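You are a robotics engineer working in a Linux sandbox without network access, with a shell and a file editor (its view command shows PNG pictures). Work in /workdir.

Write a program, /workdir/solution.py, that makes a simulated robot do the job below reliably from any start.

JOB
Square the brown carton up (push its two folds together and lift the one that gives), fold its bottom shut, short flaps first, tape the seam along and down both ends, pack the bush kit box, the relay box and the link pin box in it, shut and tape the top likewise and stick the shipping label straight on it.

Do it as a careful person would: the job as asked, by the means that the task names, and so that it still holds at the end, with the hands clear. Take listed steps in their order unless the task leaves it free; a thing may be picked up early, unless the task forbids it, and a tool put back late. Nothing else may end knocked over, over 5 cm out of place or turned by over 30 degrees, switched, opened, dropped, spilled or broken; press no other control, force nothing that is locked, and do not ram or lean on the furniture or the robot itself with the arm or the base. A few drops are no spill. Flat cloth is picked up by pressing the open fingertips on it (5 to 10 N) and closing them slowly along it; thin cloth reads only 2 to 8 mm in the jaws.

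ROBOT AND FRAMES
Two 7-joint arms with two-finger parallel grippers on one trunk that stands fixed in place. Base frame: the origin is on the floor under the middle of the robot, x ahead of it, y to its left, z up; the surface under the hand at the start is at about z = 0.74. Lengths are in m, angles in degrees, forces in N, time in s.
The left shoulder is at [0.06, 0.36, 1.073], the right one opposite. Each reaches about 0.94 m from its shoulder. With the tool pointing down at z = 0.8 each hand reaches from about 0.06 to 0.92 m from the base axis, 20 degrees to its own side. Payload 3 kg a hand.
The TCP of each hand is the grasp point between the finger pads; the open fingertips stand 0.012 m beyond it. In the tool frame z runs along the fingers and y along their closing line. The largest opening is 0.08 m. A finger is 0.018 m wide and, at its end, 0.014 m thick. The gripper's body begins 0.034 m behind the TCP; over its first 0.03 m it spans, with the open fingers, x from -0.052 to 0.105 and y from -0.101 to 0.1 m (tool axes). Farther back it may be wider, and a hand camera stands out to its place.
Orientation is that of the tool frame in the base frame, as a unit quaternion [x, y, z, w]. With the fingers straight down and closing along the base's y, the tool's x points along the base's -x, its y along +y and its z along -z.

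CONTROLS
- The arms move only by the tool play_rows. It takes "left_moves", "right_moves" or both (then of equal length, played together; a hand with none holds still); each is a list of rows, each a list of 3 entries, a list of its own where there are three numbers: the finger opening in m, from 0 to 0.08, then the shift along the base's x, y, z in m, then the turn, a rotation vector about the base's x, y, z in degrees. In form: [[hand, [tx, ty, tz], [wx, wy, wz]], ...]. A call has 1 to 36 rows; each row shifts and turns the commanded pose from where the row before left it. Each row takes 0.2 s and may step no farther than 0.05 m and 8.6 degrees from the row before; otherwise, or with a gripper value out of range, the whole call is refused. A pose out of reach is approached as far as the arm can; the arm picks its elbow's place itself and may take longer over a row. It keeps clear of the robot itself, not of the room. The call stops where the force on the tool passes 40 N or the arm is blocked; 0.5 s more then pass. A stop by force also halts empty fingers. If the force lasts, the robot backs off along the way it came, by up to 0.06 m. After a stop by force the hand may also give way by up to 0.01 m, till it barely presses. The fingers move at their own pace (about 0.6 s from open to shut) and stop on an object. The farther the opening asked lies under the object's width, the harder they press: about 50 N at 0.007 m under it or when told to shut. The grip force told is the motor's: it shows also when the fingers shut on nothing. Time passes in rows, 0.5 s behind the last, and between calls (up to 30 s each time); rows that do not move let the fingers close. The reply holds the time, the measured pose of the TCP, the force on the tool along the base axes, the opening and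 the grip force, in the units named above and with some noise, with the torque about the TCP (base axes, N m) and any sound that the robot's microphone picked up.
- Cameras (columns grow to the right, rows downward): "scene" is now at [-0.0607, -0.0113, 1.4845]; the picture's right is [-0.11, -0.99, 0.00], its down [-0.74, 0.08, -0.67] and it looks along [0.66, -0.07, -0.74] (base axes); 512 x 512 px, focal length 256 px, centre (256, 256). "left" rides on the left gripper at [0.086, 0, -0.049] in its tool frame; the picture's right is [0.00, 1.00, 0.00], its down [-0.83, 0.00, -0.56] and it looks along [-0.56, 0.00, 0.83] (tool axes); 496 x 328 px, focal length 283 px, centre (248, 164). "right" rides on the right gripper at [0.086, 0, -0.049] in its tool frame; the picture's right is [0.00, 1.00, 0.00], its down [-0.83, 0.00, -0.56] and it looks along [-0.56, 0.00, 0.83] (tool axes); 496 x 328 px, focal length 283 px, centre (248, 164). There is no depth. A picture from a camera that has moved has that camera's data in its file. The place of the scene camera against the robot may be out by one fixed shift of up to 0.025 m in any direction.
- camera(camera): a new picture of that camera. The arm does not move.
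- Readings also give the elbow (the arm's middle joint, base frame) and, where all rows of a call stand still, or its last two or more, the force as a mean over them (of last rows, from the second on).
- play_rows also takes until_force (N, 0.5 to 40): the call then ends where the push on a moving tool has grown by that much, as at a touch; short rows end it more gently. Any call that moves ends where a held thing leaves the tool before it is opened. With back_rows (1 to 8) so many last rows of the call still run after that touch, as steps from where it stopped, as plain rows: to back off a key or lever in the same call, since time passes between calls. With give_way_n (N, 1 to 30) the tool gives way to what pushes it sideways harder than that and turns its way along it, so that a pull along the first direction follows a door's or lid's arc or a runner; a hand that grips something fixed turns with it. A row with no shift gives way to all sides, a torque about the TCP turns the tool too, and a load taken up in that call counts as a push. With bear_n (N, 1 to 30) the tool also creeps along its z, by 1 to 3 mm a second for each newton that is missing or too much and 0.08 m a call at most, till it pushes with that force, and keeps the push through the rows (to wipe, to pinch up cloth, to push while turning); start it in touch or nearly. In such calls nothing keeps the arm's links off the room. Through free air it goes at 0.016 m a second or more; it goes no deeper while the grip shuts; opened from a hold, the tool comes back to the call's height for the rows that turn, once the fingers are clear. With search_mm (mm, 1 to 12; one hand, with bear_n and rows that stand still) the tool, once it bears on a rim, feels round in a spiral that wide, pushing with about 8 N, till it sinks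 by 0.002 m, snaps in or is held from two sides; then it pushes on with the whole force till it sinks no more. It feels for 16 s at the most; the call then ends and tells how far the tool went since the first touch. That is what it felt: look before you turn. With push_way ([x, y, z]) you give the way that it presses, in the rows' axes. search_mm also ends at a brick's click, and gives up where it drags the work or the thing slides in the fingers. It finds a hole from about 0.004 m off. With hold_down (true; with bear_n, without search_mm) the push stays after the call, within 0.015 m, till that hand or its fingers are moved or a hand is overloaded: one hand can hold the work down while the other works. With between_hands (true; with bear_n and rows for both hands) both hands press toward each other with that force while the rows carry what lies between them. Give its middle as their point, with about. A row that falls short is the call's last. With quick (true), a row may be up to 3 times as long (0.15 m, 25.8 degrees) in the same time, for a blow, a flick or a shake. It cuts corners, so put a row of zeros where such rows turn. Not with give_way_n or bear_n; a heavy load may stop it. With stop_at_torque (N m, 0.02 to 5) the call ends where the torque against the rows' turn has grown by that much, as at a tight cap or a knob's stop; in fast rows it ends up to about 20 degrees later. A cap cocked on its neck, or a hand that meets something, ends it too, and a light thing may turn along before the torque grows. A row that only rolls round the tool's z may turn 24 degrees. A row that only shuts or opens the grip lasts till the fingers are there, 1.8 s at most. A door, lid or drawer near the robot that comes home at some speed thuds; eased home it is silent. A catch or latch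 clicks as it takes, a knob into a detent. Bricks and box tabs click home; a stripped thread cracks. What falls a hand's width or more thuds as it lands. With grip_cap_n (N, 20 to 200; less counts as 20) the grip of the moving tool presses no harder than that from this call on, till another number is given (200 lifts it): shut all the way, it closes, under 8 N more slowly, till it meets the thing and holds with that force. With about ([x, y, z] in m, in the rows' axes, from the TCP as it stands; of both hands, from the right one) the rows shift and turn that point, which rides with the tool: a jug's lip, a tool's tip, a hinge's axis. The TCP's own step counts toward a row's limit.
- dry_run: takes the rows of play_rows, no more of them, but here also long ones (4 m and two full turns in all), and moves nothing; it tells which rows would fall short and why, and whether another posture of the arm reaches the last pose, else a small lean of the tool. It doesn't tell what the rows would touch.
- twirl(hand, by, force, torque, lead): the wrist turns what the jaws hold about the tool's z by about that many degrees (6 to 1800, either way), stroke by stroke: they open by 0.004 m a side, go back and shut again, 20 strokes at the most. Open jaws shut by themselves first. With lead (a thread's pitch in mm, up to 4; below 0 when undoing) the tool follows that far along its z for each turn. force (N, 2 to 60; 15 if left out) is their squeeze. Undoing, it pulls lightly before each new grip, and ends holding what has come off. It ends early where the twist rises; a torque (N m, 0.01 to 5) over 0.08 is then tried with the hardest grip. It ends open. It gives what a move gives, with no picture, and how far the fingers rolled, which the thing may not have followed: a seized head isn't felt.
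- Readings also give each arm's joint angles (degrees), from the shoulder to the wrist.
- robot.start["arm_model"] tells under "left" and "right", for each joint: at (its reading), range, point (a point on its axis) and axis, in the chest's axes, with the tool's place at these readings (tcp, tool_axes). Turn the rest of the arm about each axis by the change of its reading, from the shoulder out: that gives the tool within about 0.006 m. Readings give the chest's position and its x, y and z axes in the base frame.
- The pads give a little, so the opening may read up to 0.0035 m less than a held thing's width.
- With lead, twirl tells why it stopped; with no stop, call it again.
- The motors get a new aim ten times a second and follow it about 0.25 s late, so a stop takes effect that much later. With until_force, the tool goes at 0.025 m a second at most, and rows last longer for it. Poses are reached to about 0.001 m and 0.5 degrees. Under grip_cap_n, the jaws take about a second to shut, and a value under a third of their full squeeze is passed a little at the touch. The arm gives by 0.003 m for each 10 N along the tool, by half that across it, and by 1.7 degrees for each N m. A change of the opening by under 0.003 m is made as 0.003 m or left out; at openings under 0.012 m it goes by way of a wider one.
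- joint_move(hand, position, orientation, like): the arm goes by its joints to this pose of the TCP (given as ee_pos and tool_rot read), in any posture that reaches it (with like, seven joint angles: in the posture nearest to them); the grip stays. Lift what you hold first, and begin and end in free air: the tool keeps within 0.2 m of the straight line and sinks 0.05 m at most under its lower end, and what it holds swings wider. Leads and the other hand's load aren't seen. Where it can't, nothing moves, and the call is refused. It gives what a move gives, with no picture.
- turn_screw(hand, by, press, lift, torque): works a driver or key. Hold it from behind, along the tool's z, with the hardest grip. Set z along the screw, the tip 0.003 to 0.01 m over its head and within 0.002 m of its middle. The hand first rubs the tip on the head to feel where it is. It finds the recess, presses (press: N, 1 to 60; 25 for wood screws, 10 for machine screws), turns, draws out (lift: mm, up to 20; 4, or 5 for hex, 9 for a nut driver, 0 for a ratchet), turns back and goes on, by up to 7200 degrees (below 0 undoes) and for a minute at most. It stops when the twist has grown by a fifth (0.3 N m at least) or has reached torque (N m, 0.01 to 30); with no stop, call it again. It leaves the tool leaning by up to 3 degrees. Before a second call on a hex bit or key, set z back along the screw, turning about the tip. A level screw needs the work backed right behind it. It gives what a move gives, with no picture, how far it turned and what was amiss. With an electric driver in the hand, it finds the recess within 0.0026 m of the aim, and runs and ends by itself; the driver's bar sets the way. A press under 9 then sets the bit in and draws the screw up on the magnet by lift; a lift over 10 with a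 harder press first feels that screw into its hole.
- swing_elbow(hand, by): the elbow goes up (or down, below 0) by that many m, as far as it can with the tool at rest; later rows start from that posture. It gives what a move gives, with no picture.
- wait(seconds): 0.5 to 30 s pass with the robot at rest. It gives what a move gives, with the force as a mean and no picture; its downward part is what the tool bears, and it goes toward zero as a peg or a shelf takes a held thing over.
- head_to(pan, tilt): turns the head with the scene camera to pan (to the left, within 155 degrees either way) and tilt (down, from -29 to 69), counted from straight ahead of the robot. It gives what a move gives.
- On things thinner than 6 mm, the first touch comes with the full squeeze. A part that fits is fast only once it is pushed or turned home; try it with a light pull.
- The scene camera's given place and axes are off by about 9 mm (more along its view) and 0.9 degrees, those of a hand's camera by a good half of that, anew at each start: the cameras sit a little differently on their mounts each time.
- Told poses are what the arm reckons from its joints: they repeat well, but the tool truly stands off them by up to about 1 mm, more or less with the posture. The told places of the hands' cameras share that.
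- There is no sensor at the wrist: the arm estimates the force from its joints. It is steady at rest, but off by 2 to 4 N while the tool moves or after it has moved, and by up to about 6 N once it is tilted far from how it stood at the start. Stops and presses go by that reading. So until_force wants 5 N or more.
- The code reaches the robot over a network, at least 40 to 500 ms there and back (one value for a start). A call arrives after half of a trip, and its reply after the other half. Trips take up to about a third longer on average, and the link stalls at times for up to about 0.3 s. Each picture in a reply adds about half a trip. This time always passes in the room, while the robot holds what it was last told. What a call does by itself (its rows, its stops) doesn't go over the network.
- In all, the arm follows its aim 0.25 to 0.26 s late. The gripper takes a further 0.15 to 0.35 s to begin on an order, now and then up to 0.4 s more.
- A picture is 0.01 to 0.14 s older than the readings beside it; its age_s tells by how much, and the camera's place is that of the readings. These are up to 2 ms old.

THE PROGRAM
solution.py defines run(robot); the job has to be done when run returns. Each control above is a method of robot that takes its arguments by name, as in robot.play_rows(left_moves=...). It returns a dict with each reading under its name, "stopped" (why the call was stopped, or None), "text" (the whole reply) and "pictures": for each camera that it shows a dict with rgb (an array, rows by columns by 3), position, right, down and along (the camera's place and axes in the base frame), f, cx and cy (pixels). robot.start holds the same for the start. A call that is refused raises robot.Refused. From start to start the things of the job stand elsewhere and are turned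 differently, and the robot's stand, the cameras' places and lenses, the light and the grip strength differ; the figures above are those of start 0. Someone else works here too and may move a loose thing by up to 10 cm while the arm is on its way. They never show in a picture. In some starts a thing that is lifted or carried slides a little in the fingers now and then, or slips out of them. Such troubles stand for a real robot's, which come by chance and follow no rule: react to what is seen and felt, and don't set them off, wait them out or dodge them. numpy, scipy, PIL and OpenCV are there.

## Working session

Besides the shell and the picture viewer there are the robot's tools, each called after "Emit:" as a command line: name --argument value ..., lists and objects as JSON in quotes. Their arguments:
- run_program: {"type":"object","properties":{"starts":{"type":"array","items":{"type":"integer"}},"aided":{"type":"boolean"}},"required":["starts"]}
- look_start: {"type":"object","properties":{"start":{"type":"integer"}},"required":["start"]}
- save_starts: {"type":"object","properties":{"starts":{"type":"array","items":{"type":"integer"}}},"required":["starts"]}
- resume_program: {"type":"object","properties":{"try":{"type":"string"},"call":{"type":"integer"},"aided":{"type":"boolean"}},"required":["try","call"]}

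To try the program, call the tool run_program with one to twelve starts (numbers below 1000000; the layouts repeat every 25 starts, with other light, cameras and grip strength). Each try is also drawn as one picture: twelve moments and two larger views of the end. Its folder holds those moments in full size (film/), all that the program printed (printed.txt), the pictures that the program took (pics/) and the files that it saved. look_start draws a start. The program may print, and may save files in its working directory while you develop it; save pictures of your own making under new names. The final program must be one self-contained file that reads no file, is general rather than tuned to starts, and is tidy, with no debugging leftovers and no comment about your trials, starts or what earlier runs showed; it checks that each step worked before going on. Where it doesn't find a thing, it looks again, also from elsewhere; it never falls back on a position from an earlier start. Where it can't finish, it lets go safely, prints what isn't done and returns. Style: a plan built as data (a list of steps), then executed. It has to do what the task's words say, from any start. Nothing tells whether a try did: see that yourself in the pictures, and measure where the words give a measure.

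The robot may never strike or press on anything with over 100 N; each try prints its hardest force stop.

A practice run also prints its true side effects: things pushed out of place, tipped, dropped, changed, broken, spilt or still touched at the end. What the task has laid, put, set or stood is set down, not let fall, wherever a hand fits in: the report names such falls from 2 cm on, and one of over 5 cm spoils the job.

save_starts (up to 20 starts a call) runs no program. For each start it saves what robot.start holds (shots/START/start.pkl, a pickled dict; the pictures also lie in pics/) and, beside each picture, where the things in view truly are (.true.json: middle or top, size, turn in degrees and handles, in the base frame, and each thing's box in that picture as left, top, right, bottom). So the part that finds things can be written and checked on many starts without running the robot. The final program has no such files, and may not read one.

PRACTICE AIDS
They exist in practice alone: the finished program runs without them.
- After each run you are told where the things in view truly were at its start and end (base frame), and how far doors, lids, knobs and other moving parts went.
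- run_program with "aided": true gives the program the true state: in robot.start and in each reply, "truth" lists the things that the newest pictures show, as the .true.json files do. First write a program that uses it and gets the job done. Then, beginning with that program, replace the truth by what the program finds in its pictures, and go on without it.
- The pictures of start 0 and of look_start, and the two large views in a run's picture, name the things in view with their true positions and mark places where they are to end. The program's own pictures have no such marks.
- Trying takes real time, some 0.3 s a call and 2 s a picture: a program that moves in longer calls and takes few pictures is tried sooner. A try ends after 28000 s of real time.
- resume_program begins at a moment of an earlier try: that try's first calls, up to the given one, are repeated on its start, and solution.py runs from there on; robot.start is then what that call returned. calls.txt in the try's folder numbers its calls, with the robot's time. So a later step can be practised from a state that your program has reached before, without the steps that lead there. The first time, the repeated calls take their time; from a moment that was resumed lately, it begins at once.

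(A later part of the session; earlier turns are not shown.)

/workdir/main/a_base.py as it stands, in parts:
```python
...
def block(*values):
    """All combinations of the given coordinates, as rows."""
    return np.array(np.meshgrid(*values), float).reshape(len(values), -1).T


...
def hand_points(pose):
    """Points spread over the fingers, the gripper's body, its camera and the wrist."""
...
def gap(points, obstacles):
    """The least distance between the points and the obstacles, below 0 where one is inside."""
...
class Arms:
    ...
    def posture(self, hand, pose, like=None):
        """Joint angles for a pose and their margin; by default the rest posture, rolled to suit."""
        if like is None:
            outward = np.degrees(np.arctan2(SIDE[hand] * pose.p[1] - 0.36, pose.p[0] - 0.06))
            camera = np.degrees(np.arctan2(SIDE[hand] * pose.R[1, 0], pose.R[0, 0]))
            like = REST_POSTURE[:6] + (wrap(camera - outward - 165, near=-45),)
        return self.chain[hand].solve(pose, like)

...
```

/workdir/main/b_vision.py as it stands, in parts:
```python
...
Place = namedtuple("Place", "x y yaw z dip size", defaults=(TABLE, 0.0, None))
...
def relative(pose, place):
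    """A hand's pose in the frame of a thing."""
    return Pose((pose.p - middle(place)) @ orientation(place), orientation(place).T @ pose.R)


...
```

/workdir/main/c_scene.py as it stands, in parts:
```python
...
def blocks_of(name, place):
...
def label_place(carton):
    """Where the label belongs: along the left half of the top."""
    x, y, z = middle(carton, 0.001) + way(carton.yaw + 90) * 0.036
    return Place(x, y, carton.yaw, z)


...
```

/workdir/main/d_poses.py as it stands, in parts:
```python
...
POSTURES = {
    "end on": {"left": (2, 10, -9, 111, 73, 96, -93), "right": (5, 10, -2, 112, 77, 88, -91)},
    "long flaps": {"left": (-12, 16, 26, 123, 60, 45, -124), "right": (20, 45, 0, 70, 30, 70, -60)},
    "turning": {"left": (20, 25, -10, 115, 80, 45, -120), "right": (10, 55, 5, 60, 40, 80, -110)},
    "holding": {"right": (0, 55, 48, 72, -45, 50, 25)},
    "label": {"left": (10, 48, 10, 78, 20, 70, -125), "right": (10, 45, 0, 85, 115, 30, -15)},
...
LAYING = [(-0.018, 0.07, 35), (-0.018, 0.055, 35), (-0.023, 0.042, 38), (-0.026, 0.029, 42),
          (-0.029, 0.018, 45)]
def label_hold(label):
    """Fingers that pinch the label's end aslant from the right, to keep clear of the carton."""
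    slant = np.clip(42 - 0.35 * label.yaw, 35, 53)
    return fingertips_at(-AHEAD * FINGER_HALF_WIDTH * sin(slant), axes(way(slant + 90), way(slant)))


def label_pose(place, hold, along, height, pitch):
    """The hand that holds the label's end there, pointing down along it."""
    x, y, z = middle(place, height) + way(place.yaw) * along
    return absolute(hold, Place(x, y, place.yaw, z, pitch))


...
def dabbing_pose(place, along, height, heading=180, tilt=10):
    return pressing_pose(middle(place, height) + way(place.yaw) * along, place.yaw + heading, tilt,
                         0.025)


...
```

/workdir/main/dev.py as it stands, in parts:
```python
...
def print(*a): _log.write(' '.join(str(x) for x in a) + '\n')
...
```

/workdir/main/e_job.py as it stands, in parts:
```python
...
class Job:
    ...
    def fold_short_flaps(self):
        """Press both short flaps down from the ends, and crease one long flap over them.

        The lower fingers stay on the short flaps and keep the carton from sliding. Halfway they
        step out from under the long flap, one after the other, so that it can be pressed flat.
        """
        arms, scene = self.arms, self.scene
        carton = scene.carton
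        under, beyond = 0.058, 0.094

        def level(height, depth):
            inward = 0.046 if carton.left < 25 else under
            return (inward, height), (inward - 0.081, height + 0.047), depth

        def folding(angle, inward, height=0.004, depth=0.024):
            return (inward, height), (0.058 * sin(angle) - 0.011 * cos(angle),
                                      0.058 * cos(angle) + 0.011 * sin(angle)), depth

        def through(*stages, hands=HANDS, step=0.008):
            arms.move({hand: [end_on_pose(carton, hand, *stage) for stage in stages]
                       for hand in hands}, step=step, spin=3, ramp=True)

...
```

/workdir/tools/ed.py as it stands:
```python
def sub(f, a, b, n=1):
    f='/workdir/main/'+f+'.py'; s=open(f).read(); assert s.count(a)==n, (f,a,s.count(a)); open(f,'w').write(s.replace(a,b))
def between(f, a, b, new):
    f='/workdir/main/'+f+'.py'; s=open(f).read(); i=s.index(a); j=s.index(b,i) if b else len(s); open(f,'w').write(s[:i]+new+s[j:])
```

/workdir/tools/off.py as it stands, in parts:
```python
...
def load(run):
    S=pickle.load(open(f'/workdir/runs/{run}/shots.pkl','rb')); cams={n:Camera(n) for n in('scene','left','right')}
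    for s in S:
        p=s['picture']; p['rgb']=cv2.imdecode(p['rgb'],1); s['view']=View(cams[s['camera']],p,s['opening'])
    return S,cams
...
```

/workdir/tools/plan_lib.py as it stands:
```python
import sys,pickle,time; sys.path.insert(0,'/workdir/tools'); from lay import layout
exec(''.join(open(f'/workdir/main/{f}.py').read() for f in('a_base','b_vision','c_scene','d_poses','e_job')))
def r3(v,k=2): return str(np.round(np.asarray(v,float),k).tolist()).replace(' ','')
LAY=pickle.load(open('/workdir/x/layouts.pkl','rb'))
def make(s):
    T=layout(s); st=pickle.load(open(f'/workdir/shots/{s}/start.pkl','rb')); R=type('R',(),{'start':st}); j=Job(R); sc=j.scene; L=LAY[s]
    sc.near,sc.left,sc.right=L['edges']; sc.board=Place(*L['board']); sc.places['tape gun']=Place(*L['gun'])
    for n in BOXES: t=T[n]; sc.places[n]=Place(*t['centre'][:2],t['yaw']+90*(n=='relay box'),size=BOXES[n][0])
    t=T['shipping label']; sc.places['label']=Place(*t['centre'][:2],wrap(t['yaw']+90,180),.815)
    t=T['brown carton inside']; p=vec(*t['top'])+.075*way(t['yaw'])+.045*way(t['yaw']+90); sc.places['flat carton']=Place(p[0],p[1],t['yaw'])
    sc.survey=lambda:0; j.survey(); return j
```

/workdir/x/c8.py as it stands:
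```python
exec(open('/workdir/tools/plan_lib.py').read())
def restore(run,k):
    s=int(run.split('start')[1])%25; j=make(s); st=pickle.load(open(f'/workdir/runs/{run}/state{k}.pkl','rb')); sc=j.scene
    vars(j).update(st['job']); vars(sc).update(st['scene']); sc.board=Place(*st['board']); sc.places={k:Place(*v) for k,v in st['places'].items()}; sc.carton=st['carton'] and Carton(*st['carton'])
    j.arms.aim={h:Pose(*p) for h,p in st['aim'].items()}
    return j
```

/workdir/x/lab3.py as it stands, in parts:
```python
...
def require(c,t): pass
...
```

```bash
cd /workdir; grep -n "def hanging_label" -A14 main/b_vision.py; cat > x/l1.py <<'E'
exec(open('/workdir/x/c8.py').read())
j=restore('093_start11',25); c=j.scene.carton; goal=label_place(c); print(c)
for yaw in (-31,-26.5,-14,0,25):
  lab=Place(0.88,-0.24,yaw,0.815)
  for dx in (12,7,3.5,0):
    hold=relative(label_hold(lab),Place(dx/1e3,0,0.5,0.001,-1.5))
    out=[]
    for st in LAYING[-2:]:
        p=label_pose(goal,hold,*st)._replace(grip=0.0); P=hand_points(p)
        g=[gap(P[i:i+1],blocks_of('carton',c._replace(left=90,right=90,short=90))) for i in range(len(P))]; k=int(np.argmin(g)); 
        loc=(P[k]-p.p)@p.R; k2=16+int(np.argmin(g[16:])); 
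        out.append('%.3f %s | %.3f %s'%(g[k],np.round(loc,3),g[k2],np.round((P[k2]-p.p)@p.R,3)))
    print(yaw,dx,out[-1])
E
python x/l1.py; sed -n 480,490p runs/093_start11/calls.txt | cut -c1-200
```

```text
107:def hanging_label():
108-    """The label as it hangs from the fingers, counted from where their tips pinch it."""
109-    first, strips = -AHEAD * LABEL_PINCH, []
110-    for droop in (0, 10, 15):
111-        last = first + vec(cos(droop), 0, -sin(droop)) * HALF_LABEL[0] * 2 / 3
112-        strips.append(np.array([end + LEFT * HALF_LABEL[1] * side
113-                                for end in (first, last) for side in (-1, 1)]))
114-        first = last
115-    return strips
116-
117-
118-GUN_HANDLE = block((-0.1503, -0.0229), (-0.027, -0.006), (0.015, 0.0416))
119-GUN_HUB = np.array([vec(0.0363, 0.0099, 0.0533) + way(k) * 0.036 for k in range(0, 360, 15)])
120-GUN_GRIP = vec(-0.06, -0.0165, 0.032)
121-GUN_ROLLER = vec(0.141, -0.048, 0.029)
Carton(x=np.float64(0.6596514393162558), y=np.float64(0.0324237566445225), yaw=np.float64(25.291775853352288), z=0.8435, skew=np.float64(-0.5461120887334463), left=np.float64(88.9440305096047), right=np.float64(86.80059484278367), short=np.float64(85.95043417285967))
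-31 12 -0.012 [-0.028 -0.074 -0.036] | -0.012 [-0.028 -0.074 -0.036]
-31 7 -0.015 [-0.028 -0.074 -0.036] | -0.015 [-0.028 -0.074 -0.036]
-31 3.5 -0.018 [-0.028 -0.074 -0.036] | -0.018 [-0.028 -0.074 -0.036]
-31 0 -0.020 [-0.028 -0.074 -0.036] | -0.020 [-0.028 -0.074 -0.036]
-26.5 12 -0.011 [-0.028 -0.074 -0.036] | -0.011 [-0.028 -0.074 -0.036]
-26.5 7 -0.015 [-0.028 -0.074 -0.036] | -0.015 [-0.028 -0.074 -0.036]
-26.5 3.5 -0.017 [-0.028 -0.074 -0.036] | -0.017 [-0.028 -0.074 -0.036]
-26.5 0 -0.019 [-0.028 -0.074 -0.036] | -0.019 [-0.028 -0.074 -0.036]
-14 12 -0.009 [-0.028 -0.074 -0.036] | -0.009 [-0.028 -0.074 -0.036]
-14 7 -0.012 [-0.028 -0.074 -0.036] | -0.012 [-0.028 -0.074 -0.036]
-14 3.5 -0.014 [-0.028 -0.074 -0.036] | -0.014 [-0.028 -0.074 -0.036]
-14 0 -0.017 [-0.028 -0.074 -0.036] | -0.017 [-0.028 -0.074 -0.036]
0 12 -0.006 [-0.028 -0.074 -0.036] | -0.006 [-0.028 -0.074 -0.036]
0 7 -0.009 [-0.028 -0.074 -0.036] | -0.009 [-0.028 -0.074 -0.036]
0 3.5 -0.012 [-0.028 -0.074 -0.036] | -0.012 [-0.028 -0.074 -0.036]
0 0 -0.014 [-0.028 -0.074 -0.036] | -0.014 [-0.028 -0.074 -0.036]
25 12 -0.002 [-0.028 -0.074 -0.036] | -0.002 [-0.028 -0.074 -0.036]
25 7 -0.005 [-0.028 -0.074 -0.036] | -0.005 [-0.028 -0.074 -0.036]
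25 3.5 -0.008 [-0.028 -0.074 -0.036] | -0.008 [-0.028 -0.074 -0.036]
25 0 -0.010 [-0.028 -0.074 -0.036] | -0.010 [-0.028 -0.074 -0.036]
480 1045.6 s play_rows
481 1052.0 s play_rows
482 1055.5 s play_rows
483 1058.8 s joint_move
484 1059.7 s play_rows
485 1060.0 s camera
486 1065.3 s play_rows
487 1067.4 s play_rows
488 1069.2 s play_rows
489 1070.9 s play_rows
490 1074.2 s joint_move
```

```bash
cd /workdir; ls shots | head -3; python - <<'E'
import json,glob
f=sorted(glob.glob('/workdir/shots/0/pics/*scene*.true.json')+glob.glob('/workdir/shots/0/*scene*.true.json'))
print(f)
d=json.load(open(f[0])); t=d['things'] if isinstance(d,dict) else d
print([k for k in d] if isinstance(d,dict) else '')
for x in t: print(x['name'],{k:v for k,v in x.items() if k not in('name','box')} if 'label' in x['name'] or 'leaf' in x['name'] or 'place' in x['name'] else '')
E
grep -n "HALF_LABEL =\|LABEL_PINCH =" main/*.py; ls *.md notes* 2>/dev/null
```

```text
0
1
10
['/workdir/shots/0/pics/000_scene.true.json']
['time_s', 'things']
bush kit box 
brown carton inside 
relay box 
link pin box 
shipping label {'centre': [0.933, -0.275, 0.815], 'size': [0.076, 0.114, 0.0], 'yaw': -71.0, 'tilt': 0, 'foot_top_z': [0.814, 0.816]}
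brown carton back bottom flap 
brown carton back wall 
brown carton left bottom flap 
brown carton back top flap 
brown carton front bottom flap 
brown carton left wall 
brown carton left top flap 
brown carton front top flap 
label feeder {'centre': [0.958, -0.266, 0.777], 'size': [0.12, 0.118, 0.075], 'yaw': -71.0, 'tilt': 0, 'foot_top_z': [0.74, 0.815]}
red tape gun 
main/b_vision.py:18:HALF_LABEL = (0.057, 0.038)
main/b_vision.py:19:LABEL_PINCH = 0.025
```

View /workdir/runs/093_start15/film.png

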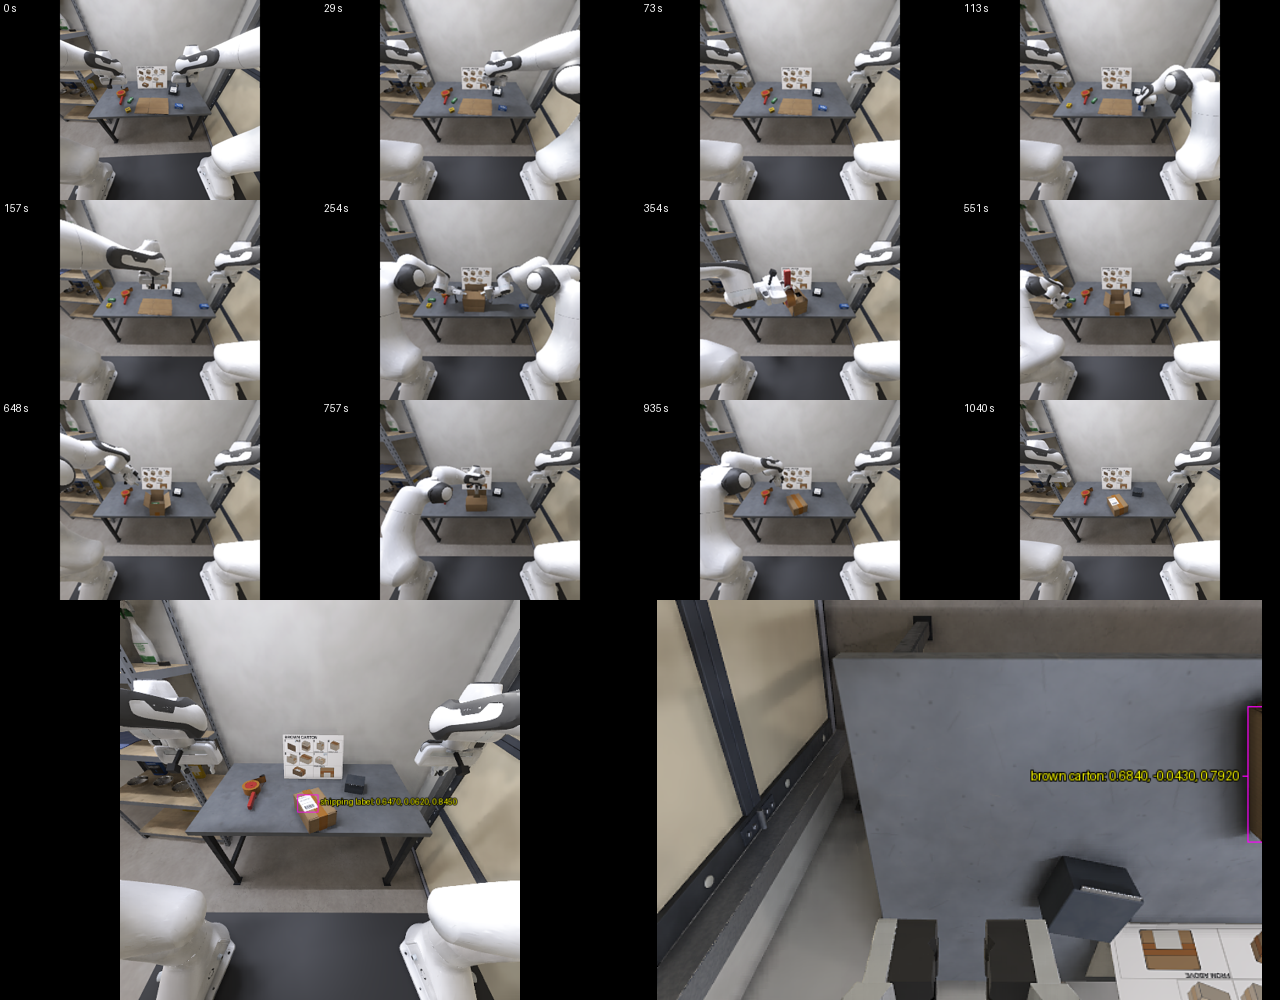

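```bash
cd /workdir; ls view | head -40; python - <<'E'
import cv2,glob
im=cv2.imread('/workdir/runs/093_start15/film.png'); 
fs=sorted(glob.glob('/workdir/runs/093_start15/film/*')); print(fs[-4:])
E
```

```text
a.png
b.png
m.png
u1.png
u2.png
u5.png
['/workdir/runs/093_start15/film/08_648s.png', '/workdir/runs/093_start15/film/09_757s.png', '/workdir/runs/093_start15/film/10_935s.png', '/workdir/runs/093_start15/film/11_1040s.png']
```

```bash
cd /workdir; python - <<'E'
import cv2,pickle,numpy as np
S=pickle.load(open('/workdir/runs/093_start15/shots.pkl','rb'))
# pick the hand picture in which the leaflet is largest: count of very bright pixels
best=[]
for s in S:
    if s['camera']=='scene': continue
    im=cv2.imdecode(s['picture']['rgb'],1); p=s['picture']
    P=np.array([1.08,0,0.86])-np.array(p['position']); z=P@np.array(p['along'])
    if z>0:
        u=p['cx']+p['f']*(P@np.array(p['right']))/z; v=p['cy']+p['f']*(P@np.array(p['down']))/z
        if 80<u<420 and 50<v<280: best.append((z,s['n'],im))
best.sort(key=lambda b:b[0]); print([(round(b[0],2),b[1]) for b in best])
im=best[0][2][...,::-1]; cv2.imwrite('view/a.png',cv2.resize(im,None,fx=2,fy=2,interpolation=cv2.INTER_CUBIC))
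E
```

```text
[(np.float64(0.58), 389), (np.float64(0.58), 360), (np.float64(0.58), 375), (np.float64(0.58), 342), (np.float64(0.58), 327), (np.float64(0.58), 453), (np.float64(0.58), 250), (np.float64(0.58), 261), (np.float64(0.64), 157), (np.float64(0.64), 110), (np.float64(0.64), 95), (np.float64(0.64), 143), (np.float64(0.64), 222), (np.float64(0.65), 128)]
```

View /workdir/view/a.png

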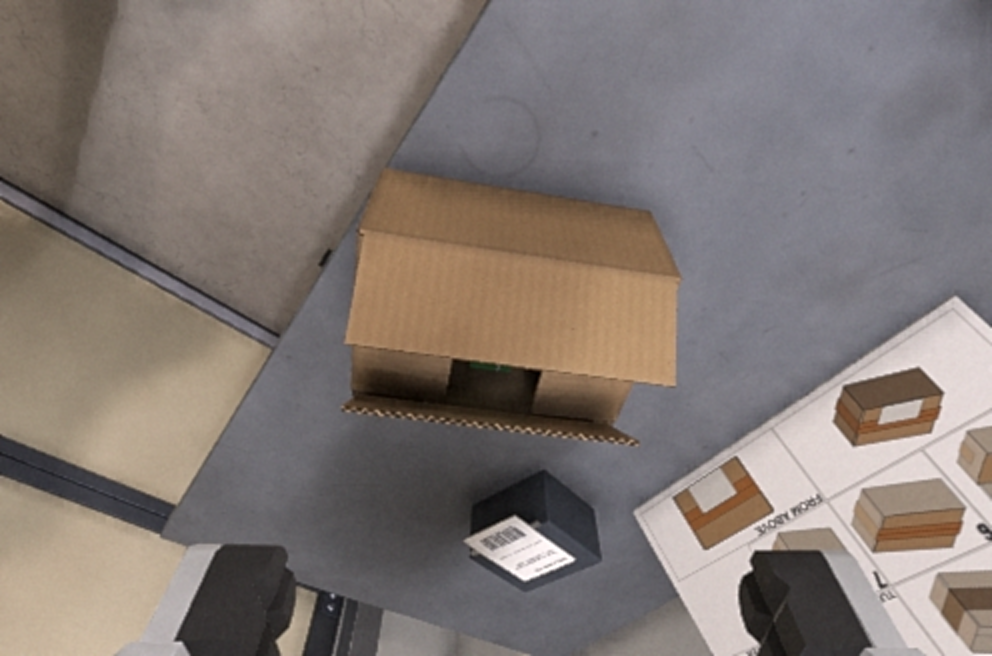

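```bash
cd /workdir; cat > x/l1.py <<'E'
exec(open('/workdir/x/c8.py').read())
j=restore('093_start11',25); c=j.scene.carton; goal=label_place(c); B=blocks_of('carton',c._replace(left=90,right=90,short=90)); B=[b._replace(top=c.z+0.001) for b in B]
def pen(yaw,dx,st):
    hold=relative(label_hold(Place(0.88,-0.24,yaw,0.815)),Place(dx/1e3,0,0.5,0.001,-1.5))
    p=label_pose(goal,hold,*st)._replace(grip=0.0); body=p.p+block((-0.028,0,0.028),np.linspace(-0.104,0.104,60),(-0.036,))@p.R.T
    return gap(body,B)*1e3
for st in [(-0.029,0.018,45),(-0.026,0.029,42),(-0.023,0.042,38),(-0.018,0.055,35),(-0.018,0.07,35),(-0.029,0.025,50),(-0.028,0.022,55),(-0.027,0.026,55),(-0.027,0.024,60),(-0.025,0.03,60),(-0.035,0.026,55),(-0.024,0.036,55),(-0.022,0.044,48),(-0.018,0.055,42)]:
    print(st,[['%.0f'%pen(y,dx,st) for dx in (12,3)] for y in (-31,-14,25)])
E
python x/l1.py
```

```text
(-0.029, 0.018, 45) [['-13', '-20'], ['-10', '-16'], ['-3', '-9']]
(-0.026, 0.029, 42) [['-11', '-17'], ['-8', '-14'], ['-1', '-7']]
(-0.023, 0.042, 38) [['-11', '-17'], ['-8', '-14'], ['-1', '-8']]
(-0.018, 0.055, 35) [['-12', '-19'], ['-8', '-15'], ['-2', '-8']]
(-0.018, 0.07, 35) [['1', '-4'], ['4', '-1'], ['10', '5']]
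(-0.029, 0.025, 50) [['-4', '-11'], ['-0', '-7'], ['8', '-0']]
(-0.028, 0.022, 55) [['-1', '-8'], ['2', '-4'], ['12', '3']]
(-0.027, 0.026, 55) [['1', '-6'], ['5', '-2'], ['15', '6']]
(-0.027, 0.024, 60) [['6', '-2'], ['11', '2'], ['21', '12']]
(-0.025, 0.03, 60) [['10', '2'], ['15', '7'], ['25', '16']]
(-0.035, 0.026, 55) [['5', '-2'], ['10', '1'], ['19', '10']]
(-0.024, 0.036, 55) [['7', '-1'], ['12', '3'], ['21', '12']]
(-0.022, 0.044, 48) [['0', '-6'], ['5', '-3'], ['15', '6']]
(-0.018, 0.055, 42) [['-3', '-9'], ['0', '-6'], ['9', '1']]
```

```bash
cd /workdir; cat > x/l2.py <<'E'
exec(open('/workdir/x/c8.py').read())
from scipy.spatial.distance import cdist
j=restore('093_start11',25); c=j.scene.carton; goal=label_place(c); B=blocks_of('carton',c._replace(left=90,right=90,short=90)); B=[b._replace(top=c.z+0.001) for b in B]
def dense(p):
    L=np.linspace
    P=np.vstack([block(L(-0.028,0.028,8),L(-0.102,0.102,28),L(-0.036,-0.112,10)),block(L(0.028,0.108,9),L(-0.024,0.024,5),L(-0.04,-0.085,5)),block(L(-0.055,-0.028,3),L(-0.04,0.04,7),L(-0.04,-0.112,8)),block((-0.009,0.009),L(-0.02,0.02,5),L(0.012,-0.036,6))])
    return p.p+P@p.R.T
def pose(yaw,dx,st):
    hold=relative(label_hold(Place(0.88,-0.24,yaw,0.815)),Place(dx/1e3,0,0.5,0.001,-1.5))
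    return label_pose(goal,hold,*st)._replace(grip=0.0)
def pen(yaw,dx,st): return gap(dense(pose(yaw,dx,st))[:2240],B)*1e3
for st in [(-0.029,0.018,45),(-0.027,0.026,52),(-0.027,0.026,55),(-0.026,0.026,58),(-0.032,0.028,54)]:
  print(st,[['%.0f'%pen(y,dx,st) for dx in (12,3)] for y in (-31,25)],[round(j.arms.posture('right',pose(y,8,st),POSTURES['label']['right'])[1]) for y in (-31,25)])
  for hd,tl,al in ((210,32,0.043),(210,38,0.046),(225,36,0.046),(240,40,0.046),(255,40,0.046),(270,40,0.046)):
    Ls=[dabbing_pose(goal,a,h,hd,tl) for a,h in ((0.08,0.07),(al,0.02),(al,-0.004))]
    print('    ',hd,tl,[['%.0f'%(min(cdist(dense(pose(y,dx,st)),dense(l)).min() for l in Ls)*1e3) for dx in (12,3)] for y in (-31,25)],'carton %.0f'%(gap(dense(Ls[-1])[:-60],B)*1e3),'margin',[round(j.arms.posture('left',l,POSTURES['label']['left'])[1]) for l in Ls])
for st in [(0.011,0.09,50),(0.008,0.074,50),(-0.005,0.062,51),(-0.014,0.05,52),(-0.022,0.037,54),(-0.022,0.039,56)]: print(st,[['%.0f'%pen(y,dx,st) for dx in (12,3)] for y in (-31,25)])
E
python x/l2.py
```

```text
(-0.029, 0.018, 45) [['-13', '-20'], ['-2', '-9']] [65, 59]
     210 32 [['18', '10'], ['29', '22']] carton 5 margin [55, 56, 54]
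     210 38 [['27', '21'], ['37', '29']] carton 1 margin [52, 54, 51]
     225 36 [['32', '27'], ['39', '31']] carton 6 margin [59, 59, 57]
     240 40 [['38', '35'], ['35', '27']] carton 8 margin [63, 62, 60]
     255 40 [['19', '21'], ['18', '21']] carton 16 margin [67, 65, 62]
     270 40 [['3', '8'], ['4', '7']] carton 21 margin [59, 53, 51]
(-0.027, 0.026, 52) [['-1', '-8'], ['11', '3']] [65, 58]
     210 32 [['11', '7'], ['20', '12']] carton 5 margin [55, 56, 54]
     210 38 [['17', '13'], ['28', '20']] carton 1 margin [52, 54, 51]
     225 36 [['25', '19'], ['31', '25']] carton 6 margin [59, 59, 57]
     240 40 [['34', '30'], ['29', '24']] carton 8 margin [63, 62, 60]
     255 40 [['16', '16'], ['14', '15']] carton 16 margin [67, 65, 62]
     270 40 [['4', '5'], ['2', '3']] carton 21 margin [59, 53, 51]
(-0.027, 0.026, 55) [['1', '-4'], ['15', '6']] [65, 59]
     210 32 [['8', '3'], ['14', '7']] carton 5 margin [55, 56, 54]
     210 38 [['14', '9'], ['23', '15']] carton 1 margin [52, 54, 51]
     225 36 [['21', '16'], ['27', '20']] carton 6 margin [59, 59, 57]
     240 40 [['32', '26'], ['25', '21']] carton 8 margin [63, 62, 60]
     255 40 [['16', '16'], ['14', '14']] carton 16 margin [67, 65, 62]
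     270 40 [['3', '4'], ['3', '3']] carton 21 margin [59, 53, 51]
(-0.026, 0.026, 58) [['4', '-3'], ['19', '10']] [64, 61]
     210 32 [['5', '3'], ['9', '3']] carton 5 margin [55, 56, 54]
     210 38 [['10', '5'], ['17', '9']] carton 1 margin [52, 54, 51]
     225 36 [['16', '13'], ['21', '15']] carton 6 margin [59, 59, 57]
     240 40 [['28', '23'], ['20', '18']] carton 8 margin [63, 62, 60]
     255 40 [['15', '15'], ['13', '10']] carton 16 margin [67, 65, 62]
     270 40 [['4', '3'], ['0', '2']] carton 21 margin [59, 53, 51]
(-0.032, 0.028, 54) [['4', '-3'], ['18', '9']] [66, 59]
     210 32 [['12', '7'], ['21', '13']] carton 5 margin [55, 56, 54]
     210 38 [['19', '14'], ['29', '21']] carton 1 margin [52, 54, 51]
     225 36 [['26', '21'], ['32', '25']] carton 6 margin [59, 59, 57]
     240 40 [['36', '31'], ['30', '25']] carton 8 margin [63, 62, 60]
     255 40 [['18', '16'], ['15', '15']] carton 16 margin [67, 65, 62]
     270 40 [['4', '3'], ['2', '3']] carton 21 margin [59, 53, 51]
(0.011, 0.09, 50) [['46', '39'], ['58', '51']]
(0.008, 0.074, 50) [['30', '23'], ['42', '35']]
(-0.005, 0.062, 51) [['20', '13'], ['32', '25']]
(-0.014, 0.05, 52) [['10', '3'], ['23', '14']]
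(-0.022, 0.037, 54) [['5', '-3'], ['19', '10']]
(-0.022, 0.039, 56) [['10', '2'], ['25', '16']]
```

```bash
cd /workdir; python - <<'E'
exec(open('tools/ed.py').read())
between('d_poses','LAYING = [','\n\n\ndef label_hold','''LAYING = [(0.008, 0.085, 48), (0.006, 0.073, 48), (-0.006, 0.061, 50), (-0.015, 0.05, 52),
          (-0.022, 0.038, 55), (-0.027, 0.026, 56)]''')
E
grep -n "LAYING = " -A5 main/d_poses.py; cat tools/ed.py; for s in 14 18; do echo == $s; sed -n '/\[17\]/,/\[22\]/p' runs/093_start$s/log.txt | grep -v "Could not" | cut -c1-170 | head -34; done; echo == 15; sed -n '/\[17\]/,/\[22\]/p' runs/093_start15/log.txt | cut -c1-170
```

```text
154:LAYING = [(0.008, 0.085, 48), (0.006, 0.073, 48), (-0.006, 0.061, 50), (-0.015, 0.05, 52),
155-          (-0.022, 0.038, 55), (-0.027, 0.026, 56)]
156-
157-
158-def label_hold(label):
159-    """Fingers that pinch the label's end aslant from the right, to keep clear of the carton."""
def sub(f, a, b, n=1):
    f='/workdir/main/'+f+'.py'; s=open(f).read(); assert s.count(a)==n, (f,a,s.count(a)); open(f,'w').write(s.replace(a,b))
def between(f, a, b, new):
    f='/workdir/main/'+f+'.py'; s=open(f).read(); i=s.index(a); j=s.index(b,i) if b else len(s); open(f,'w').write(s[:i]+new+s[j:])
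== 14
[17] raise the top flaps #330 t727 real 704
   fit carton [0.6279,0.1117] 180.1 z0.844 [0,-11,-6,3] q0.84 | true [0.627,0.112,0.748] 0 b:90,90,89,89 t:-9,-12,0,0 w89
[18] turn the carton's ends to the hands #342 t754 real 723
   fit carton [0.6501,0.0404] 90.3 z0.844 [1,-11,-8,3] q0.80 | true [0.65,0.041,0.748] -90 b:90,90,89,89 t:-9,-13,0,0 w89
[19] fold the short top flaps #357 t782 real 750
   fit carton [0.6647,0.043] 89.9 z0.844 [1,23,-7,79] q0.73 | true [0.664,0.044,0.748] -90 b:90,90,89,89 t:-9,24,82,83 w89
[20] turn the carton for taping #375 t836 real 810
   fit carton [0.6491,0.0404] 25.7 z0.844 [1,25,-9,95] q0.74 | true [0.65,0.041,0.748] -155 b:90,90,89,89 t:-9,23,82,83 w89
[21] fold the long top flaps #390 t862 real 833
   #395 STOP stopped in row 6 (left hand): the force on the tool passed its limit at 47 N (the readings [-1,1,8] [0,-1,4]
   TROUBLE #395 stopped in row 6 (left hand): the force on the tool passed its limit at 47 N (the readings are from after the stop); the commanded pose is now the measure
   fit carton [0.6509,0.0386] 25.5 z0.844 [1,26,-9,107] q0.73 | true [0.651,0.039,0.748] -155 b:90,90,89,89 t:-9,23,82,83 w89
[21] fold the long top flaps #408 t897 real 861
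   #413 STOP stopped in row 6 (left hand): the force on the tool passed its limit at 42 N (the readings [2,0,9] [2,0,3]
   TROUBLE #413 stopped in row 6 (left hand): the force on the tool passed its limit at 42 N (the readings are from after the stop); the commanded pose is now the measure
   fit carton [0.6528,0.0382] 25.3 z0.844 [1,26,-9,118] q0.72 | true [0.653,0.038,0.748] -155 b:90,90,89,89 t:-9,23,82,83 w89
[21] fold the long top flaps #426 t930 real 887
   #431 STOP stopped in row 6 (left hand): the force on the tool passed its limit at 41 N (the readings [0,0,10] [1,0,3]
   TROUBLE #431 stopped in row 6 (left hand): the force on the tool passed its limit at 41 N (the readings are from after the stop); the commanded pose is now the measure
   fit carton [0.6545,0.0376] 25.5 z0.844 [1,26,-9,122] q0.73 | true [0.654,0.038,0.748] -155 b:90,90,89,89 t:-9,23,82,83 w89
[21] fold the long top flaps #444 t961 real 913
   #449 STOP stopped in row 6 (left hand): the force on the tool passed its limit at 40 N (the readings [-1,2,6] [0,0,-1]
   TROUBLE #449 stopped in row 6 (left hand): the force on the tool passed its limit at 40 N (the readings are from after the stop); the commanded pose is now the measure
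   fit carton [0.6564,0.0357] 25.6 z0.844 [1,26,-9,126] q0.73 | true [0.657,0.036,0.748] -155 b:90,90,89,89 t:-9,23,82,83 w89
[21] fold the long top flaps #462 t992 real 938
   #467 STOP stopped in row 6 (left hand): the force on the tool passed its limit at 40 N (the readings [0,0,6] [0,-1,1]
   TROUBLE #467 stopped in row 6 (left hand): the force on the tool passed its limit at 40 N (the readings are from after the stop); the commanded pose is now the measure
   fit carton [0.6585,0.0353] 26.3 z0.844 [1,26,-9,126] q0.72 | true [0.659,0.036,0.748] -154 b:90,90,89,89 t:-9,23,82,83 w89
[21] fold the long top flaps #480 t1025 real 964
   #485 STOP stopped in row 6 (left hand): the force on the tool passed its limit at 41 N (the readings [1,-1,5] [2,-2,2]
   TROUBLE #485 stopped in row 6 (left hand): the force on the tool passed its limit at 41 N (the readings are from after the stop); the commanded pose is now the measure
   fit carton [0.6606,0.0343] 26.4 z0.844 [1,26,-9,127] q0.71 | true [0.661,0.035,0.748] -154 b:90,90,89,89 t:-9,23,82,83 w89
GAVE UP
end #498 t1058 real 990
== 18
[17] raise the top flaps #336 t696 real 683
   fit carton [0.6282,0.1166] 179.6 z0.844 [1,-10,-6,3] q0.86 | true [0.63,0.118,0.748] 0 b:90,90,89,89 t:-8,-12,0,0 w91
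[18] turn the carton's ends to the hands #348 t720 real 700
   fit carton [0.6403,0.0976] 89.5 z0.844 [3,-12,-6,2] q0.75 | true [0.639,0.097,0.748] -90 b:90,90,89,89 t:-8,-12,0,0 w91
[19] fold the short top flaps #363 t743 real 724
   fit carton [0.658,0.099] 89.9 z0.844 [3,23,-6,75] q0.71 | true [0.657,0.099,0.748] -90 b:90,90,89,89 t:-8,23,85,80 w91
[20] turn the carton for taping #381 t795 real 782
   fit carton [0.641,0.0997] 25.5 z0.844 [3,24,-7,91] q0.68 | true [0.64,0.1,0.748] -155 b:90,90,89,89 t:-8,22,85,80 w91
[21] fold the long top flaps #396 t818 real 803
   #401 STOP stopped in row 6 (left hand): the force on the tool passed its limit at 48 N (the readings [-1,1,7] [3,-7,4]
   TROUBLE #401 stopped in row 6 (left hand): the force on the tool passed its limit at 48 N (the readings are from after the stop); the commanded pose is now the measure
   fit carton [0.6436,0.0989] 25.3 z0.844 [3,24,-8,102] q0.70 | true [0.642,0.099,0.748] -155 b:90,90,89,89 t:-8,23,85,79 w91
[21] fold the long top flaps #414 t849 real 829
   #419 STOP stopped in row 6 (left hand): the force on the tool passed its limit at 50 N (the readings [1,2,6] [2,-4,1]
   TROUBLE #419 stopped in row 6 (left hand): the force on the tool passed its limit at 50 N (the readings are from after the stop); the commanded pose is now the measure
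   fit carton [0.6459,0.0982] 25.0 z0.844 [4,24,-7,103] q0.70 | true [0.644,0.098,0.748] -155 b:90,90,89,89 t:-8,23,86,79 w91
[21] fold the long top flaps #432 t879 real 856
   #437 STOP stopped in row 6 (left hand): the force on the tool passed its limit at 46 N (the readings [0,2,6] [3,-5,0]
   TROUBLE #437 stopped in row 6 (left hand): the force on the tool passed its limit at 46 N (the readings are from after the stop); the commanded pose is now the measure
   fit carton [0.6485,0.0973] 24.8 z0.844 [4,25,-7,102] q0.68 | true [0.646,0.097,0.748] -155 b:90,90,89,89 t:-8,23,87,78 w91
[21] fold the long top flaps #450 t910 real 882
   fit carton [0.6501,0.0966] 24.3 z0.844 [4,39,40,84] q0.71 | true [0.647,0.097,0.748] -155 b:90,90,89,89 t:39,37,88,88 w92
[22] tape the top #464 t937 real 908
== 15
[17] raise the top flaps #318 t644 real 630
   fit carton [0.6485,0.0233] 181.7 z0.844 [1,-10,-8,1] q0.88 | true [0.649,0.023,0.748] 1 b:90,90,89,89 t:-10,-11,0,-1 w90
[18] turn the carton's ends to the hands #330 t668 real 648
   fit carton [0.66,0.0296] 90.7 z0.844 [2,-8,-10,2] q0.83 | true [0.66,0.028,0.748] -90 b:90,90,89,89 t:-10,-11,0,-1 w90
[19] fold the short top flaps #345 t695 real 674
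   fit carton [0.6745,0.0304] 91.2 z0.844 [2,25,-9,80] q0.75 | true [0.673,0.029,0.748] -89 b:90,90,89,89 t:-10,26,85,81 w90
[20] turn the carton for taping #363 t747 real 730
   fit carton [0.6594,0.0302] 25.7 z0.844 [2,27,-11,88] q0.76 | true [0.659,0.03,0.748] -155 b:90,90,89,89 t:-10,24,85,81 w90
[21] fold the long top flaps #378 t771 real 752
   fit carton [0.6601,0.0323] 26.3 z0.844 [2,40,39,82] q0.82 | true [0.659,0.031,0.748] -154 b:90,90,89,89 t:38,36,86,87 w90
[22] tape the top #392 t798 real 779
```

```bash
cd /workdir; for f in runs/093_start*/log.txt runs/089_start*/log.txt; do echo $f $(grep -A3 "^\[6\]" $f | grep -m1 "fit carton" | sed 's/.*b:\([^ ]*\) .*/\1/') '|' $(grep -A1 "^\[18\]" $f | grep -m1 "fit carton" | sed 's/.*true \([^ ]*\) .*t:\([^ ]*\) .*/\1 \2/') '->' $(grep -A3 "^\[19\]" $f | grep -m1 "fit carton" | sed 's/.*true \([^ ]*\) .*t:\([^ ]*\) .*/\1 \2/'); done; tools/B from=093_start14:19 last=19 t=19
```

```text
runs/093_start10/log.txt 35,0,87,83 | ->
runs/093_start11/log.txt 34,0,88,82 | [0.66,0.032,0.748] -10,-11,0,-1 -> [0.675,0.033,0.748] -11,26,81,85
runs/093_start13/log.txt 31,-1,88,81 | [0.659,0.029,0.748] -10,-13,0,0 -> [0.675,0.03,0.748] -10,25,85,81
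runs/093_start14/log.txt 32,-1,86,83 | [0.65,0.041,0.748] -9,-13,0,0 -> [0.664,0.044,0.748] -9,24,82,83
runs/093_start15/log.txt 32,-1,83,86 | [0.66,0.028,0.748] -10,-11,0,-1 -> [0.673,0.029,0.748] -10,26,85,81
runs/093_start18/log.txt 36,-1,87,83 | [0.639,0.097,0.748] -8,-12,0,0 -> [0.657,0.099,0.748] -8,23,85,80
runs/093_start20/log.txt 35,-1,86,84 | ->
runs/093_start6/log.txt 36,-1,87,83 | [0.66,0.029,0.748] -10,-11,-1,0 -> [0.674,0.031,0.748] -10,26,83,84
runs/089_start18/log.txt 39,-1,88,83 | [0.639,0.098,0.748] -9,-13,0,0 -> [0.647,0.097,0.748] -9,34,86,83
runs/089_start19/log.txt 39,-1,88,83 | [0.64,0.028,0.748] -10,-12,0,0 -> [0.643,0.028,0.748] -10,35,87,83
runs/089_start21/log.txt 38,0,85,85 | [0.659,-0.002,0.748] -8,-13,-1,0 -> [0.67,-0.001,0.748] -9,34,86,83
runs/089_start23/log.txt 39,0,87,84 | [0.63,-0.042,0.748] -11,-10,0,0 -> [0.635,-0.042,0.748] -12,35,86,83
runs/089_start6/log.txt 39,-1,88,83 | ->
runs/089_start7/log.txt 39,-1,88,83 | [0.68,0.042,0.748] -10,-11,0,0 -> [0.688,0.041,0.748] -11,34,84,86
runs/089_start8/log.txt 39,0,87,83 | ->
runs/089_start9/log.txt 39,-1,88,83 | [0.63,0.01,0.748] -10,-10,-1,0 -> [0.635,0.01,0.748] -11,34,86,84
resume 093_start14 call 357 | calls.txt: 498 1058.6 s camera
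```

```bash
cd /workdir; grep -n "def fold_short_flaps" -A38 runs/089_start19/solution.py | sed -n 7,39p; grep -A8 "^\[19\]" runs/089_start21/log.txt | cut -c1-160;  grep -A12 "^\[6\]" runs/089_start8/log.txt | cut -c1-160
```

```text
1562-        arms, scene = self.arms, self.scene
1563-        carton = scene.carton
1564-        under, beyond = 0.058 - np.clip(-FLAP * sin(carton.left) - 0.008, 0, 0.013), 0.094
1565-
1566-        def level(height, depth):
1567-            return (under, height), (under - 0.081, height + 0.047), depth
1568-
1569-        def folding(angle, inward, height=0.004, depth=0.024):
1570-            return (inward, height), (0.058 * sin(angle) - 0.011 * cos(angle),
1571-                                      0.058 * cos(angle) + 0.011 * sin(angle)), depth
1572-
1573-        def through(*stages, hands=HANDS, step=0.008):
1574-            arms.move({hand: [end_on_pose(carton, hand, *stage) for stage in stages]
1575-                       for hand in hands}, step=step, spin=3, ramp=True)
1576-
1577-        for hand in HANDS:
1578-            arms.travel(hand, end_on_pose(carton, hand, *level(0.13, -0.06)),
1579-                        POSTURES["end on"][hand])
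1580-        through(level(0.13, -0.06), level(0.055, -0.025), step=0.03)
1581-        through(level(0.05, 0.012), level(0.032, 0.024), level(0.005, 0.024))
1582-        through(*(folding(angle, under) for angle in (0, 20, 40, 55)))
1583-        for hand in HANDS:
1584-            through(folding(38, under, 0.014), folding(35, under, 0.016, -0.028),
1585-                    folding(35, beyond, 0.028, -0.028), folding(35, beyond, 0.028),
1586-                    folding(35, beyond), folding(55, beyond), hands=[hand])
1587-        through(*(folding(angle, beyond) for angle in (72, 90, 72, 52, 32)))
1588-        through(folding(32, beyond, 0.02), folding(32, beyond, 0.02, -0.06), step=0.02)
1589-        carton = scene.inspect_carton(left=40, right=carton.right, short=85)
1590-        require(carton.left > 20 and carton.short > 50, "the short flaps have sprung back")
1591-
1592-    def fold_long_flaps(self):
1593-        """Fold the left flap and then the right one, each while the other hand backs the carton."""
1594-        arms, scene = self.arms, self.scene
[19] fold the short top flaps #425 t809 real 713
   #429 STOP stopped in row 12 (left hand): the force on the tool passed its limit at 56 N (the reading [0,4,8] [-2,-2,0]
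   TROUBLE #429 stopped in row 12 (left hand): the force on the tool passed its limit at 56 N (the readings are from after the stop); the commanded pose is now 
Could not fold the short top flaps: stopped in row 12 (left hand): the force on the tool passed its limit at 56 N (the readings are from after the stop); the co
   fit carton [0.6614,0.0001] 90.4 z0.844 [1,49,-7,28] q0.70 | true [0.661,-0.001,0.748] -89 b:90,90,89,89 t:-8,-13,20,27 w91
[18] turn the carton's ends to the hands #442 t837 real 733
[19] fold the short top flaps #442 t837 real 733
   #446 STOP stopped in row 12 (left hand): the force on the tool passed its limit at 56 N (the reading [0,2,9] [-2,-3,2]
   TROUBLE #446 stopped in row 12 (left hand): the force on the tool passed its limit at 56 N (the readings are from after the stop); the commanded pose is now 
Could not fold the short top flaps: stopped in row 12 (left hand): the force on the tool passed its limit at 56 N (the readings are from after the stop); the co
   fit carton [0.6637,0.0003] 91.0 z0.844 [1,56,-7,29] q0.69 | true [0.664,-0.001,0.748] -88 b:90,90,89,89 t:-8,-13,21,28 w91
[18] turn the carton's ends to the hands #459 t864 real 751
[19] fold the short top flaps #459 t864 real 751
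   fit carton [0.6709,-0.0005] 91.2 z0.844 [1,36,-7,96] q0.77 | true [0.67,-0.001,0.748] -88 b:90,90,89,89 t:-9,34,86,83 w91
[20] turn the carton for taping #477 t916 real 800
   fit carton [0.661,-0.0007] 24.5 z0.844 [1,36,-8,103] q0.77 | true [0.66,0.0,0.748] -155 b:90,90,89,89 t:-8,33,86,83 w91
[21] fold the long top flaps #492 t940 real 821
   fit carton [0.6607,-0.0001] 24.4 z0.844 [2,40,40,83] q0.78 | true [0.659,0.001,0.748] -155 b:90,90,89,89 t:38,38,87,87 w91
[22] tape the top #506 t966 real 844
   fit tape gun [0.749,0.267] 9.8 q0.97 err 1.3 -1.6 -0.2
   held tape gun [0.0,-0.9,-0.1] [-0.1,0.2] q1.00
[6] fold the short bottom flaps #111 t207 real 182
   fit carton [0.6356,-0.0075] 91.1 z0.917 [1,43,3,91] q0.66 | true [0.634,-0.006,0.911] -89 b:39,0,87,83 t:1,2,0,0 w88
[7] turn the carton for taping #129 t255 real 228
   fit carton [0.6292,-0.0207] 25.9 z0.917 [3,48,1,108] q0.70 | true [0.631,-0.02,0.911] -155 b:38,0,87,83 t:1,2,0,0 w88
[8] fold the long bottom flaps #144 t276 real 245
   fit carton [0.624,-0.0128] 26.2 z0.917 [2,54,43,81] q0.72 | true [0.624,-0.012,0.911] -154 b:41,41,86,86 t:1,0,0,0 w89
[9] tape the bottom #158 t301 real 267
   fit tape gun [0.709,0.282] 9.7 q0.97 err -0.2 -0.8 -0.3
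   held tape gun [0.0,1.1,-0.9] [0.1,0.1] q1.00
   press r 5:10.6/54.4 6:10.7/54.4 6:12.9/54.4 r [0,0,24] G49
   held tape gun [0.0,0.1,-0.1] [0.3,-0.2] q1.00
   press l 6:-1.3/22.0 12:3.1/22.0 16:5.6/22.0 18:5.6/22.0 19:6.7/22.0 r [1,1,24] G48
   press l 3:-0.4/22.0 6:0.3/22.0 8:6.1/22.0 r [0,0,24] G49
```

```bash
cd /workdir; python - <<'E'
exec(open('tools/ed.py').read())
sub('e_job','''        under, beyond = 0.058, 0.094

        def level(height, depth):
            inward = 0.046 if carton.left < 25 else under
            return (inward, height), (inward - 0.081, height + 0.047), depth
''','''        under, beyond = 0.046 if carton.left < 25 else 0.058, 0.097

        def level(height, depth):
            return (under, height), (under - 0.081, height + 0.047), depth
''')
sub('e_job','require(carton.left > 20 and carton.short > 50','require(carton.left > 28 and carton.short > 50')
E
sed -n '/\[14\]/,$p' runs/093_start10/log.txt | grep -v "Could not" | cut -c1-150 | head -30; grep -h -B1 -A2 "held relay" runs/093_start{6,11,13,14,15,18}/log.txt | grep -v "^--" | grep -v fit| cut -c1-100 | paste - - - | head -20
```

```text
[14] pack the relay box #266 t624 real 605
   fit relay box [0.66,0.582] -89.6 q1.00 err -0.1 -1.8 0.4
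   held relay box [-8.1,-0.7,-9.5] [0.0,0.3] q0.80
   held relay box [-0.4,0.6,-0.6] [0.0,-2.8] q0.84
   #278 STOP stopped in row 22 (left hand): the arm was blocked (hand on something outside); the comman [2,-1,-1] [0,2,0]
   down 8 mm [2,-1,-1]
[15] pack the bush kit box #284 t666 real 642
   fit bush kit box [0.66,-0.507] -89.9 q1.00 err 0.9 2.2 0.1
   held bush kit box [0.7,0.1,-3.7] [0.0,0.8] q1.00
   held bush kit box [0.3,0.1,-5.0] [0.0,1.7] q1.00
   down 28 mm [1,1,0]
[16] pack the link pin box #303 t707 real 679
   fit link pin box [0.76,0.627] -89.5 q1.00 err 0.4 -1.5 0.5
   TROUBLE #310 the link pin box is not in the fingers @ pack:1875,pick_up:1340
   fit carton [0.6388,0.0308] 0.9 z0.844 [1,-45,-47,2] q0.79 | true [0.64,0.03,0.748] 0 b:90,90,89,89 t:-45,-46,1,0 w90
[16] pack the link pin box #321 t744 real 701
   fit link pin box [0.696,0.629] -91.9 q1.00 err 0.1 -1.8 0.1
   held link pin box [-1.7,1.6,-2.5] [0.0,-0.2] q0.94
   held link pin box [-3.0,1.0,-5.9] [0.0,-2.5] q0.91
   down 63 mm [-1,-2,0]
   TROUBLE #344 the link pin box does not go down @ pack:1887,require:21
   down 3 mm [0,-2,-1]
   fit carton [0.6386,0.0311] 0.9 z0.844 [1,-45,-47,2] q0.80 | true [0.64,0.03,0.748] 0 b:90,90,89,89 t:-45,-46,1,0 w90
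[16] pack the link pin box #359 t823 real 773
   fit link pin box [0.697,0.629] -91.3 q1.00 err -0.4 -1.9 0.7
   held link pin box [-1.3,1.4,-3.3] [0.0,-0.3] q0.85
   held link pin box [-1.9,1.4,-6.1] [0.0,-3.8] q0.91
   down 64 mm [0,-1,-1]
   TROUBLE #382 the link pin box does not go down @ pack:1887,require:21
   down 3 mm [1,-2,-1]
   held relay box [-6.0,-0.2,-4.7] [0.0,0.4] q0.75	   held relay box [0.4,-0.4,-5.7] [0.0,-2.5] q0.92	   down -4 mm [0,-4,1]
[15] pack the bush kit box #314 t679 real 682	   held relay box [-3.9,0.8,-3.8] [0.0,2.0] q0.69	   held relay box [-0.1,1.0,-0.9] [0.0,-2.1] q0.81
   down 1 mm [0,0,1]	[15] pack the bush kit box #284 t622 real 599	   held relay box [-3.2,1.6,-0.5] [0.0,2.1] q0.97
   held relay box [0.1,1.3,-0.8] [0.0,-1.5] q0.70	   down -3 mm [1,0,0]	[15] pack the bush kit box #280 t621 real 596
   held relay box [-3.1,-0.6,-5.2] [0.0,2.7] q0.80	   held relay box [-0.4,-0.7,-4.0] [0.0,-2.3] q0.78	   down -2 mm [0,2,3]
[15] pack the bush kit box #293 t649 real 633	   held relay box [-1.1,0.2,-1.9] [0.0,-1.2] q0.99	   held relay box [-0.9,0.3,-1.9] [0.0,-2.9] q0.99
   down 1 mm [-2,-2,-1]	[15] pack the bush kit box #281 t572 real 562	   held relay box [-3.2,0.5,-6.4] [0.0,2.6] q0.90
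   held relay box [0.1,-0.1,-5.6] [0.0,-1.7] q0.65	   down -2 mm [1,-1,1]	[15] pack the bush kit box #299 t625 real 614
```

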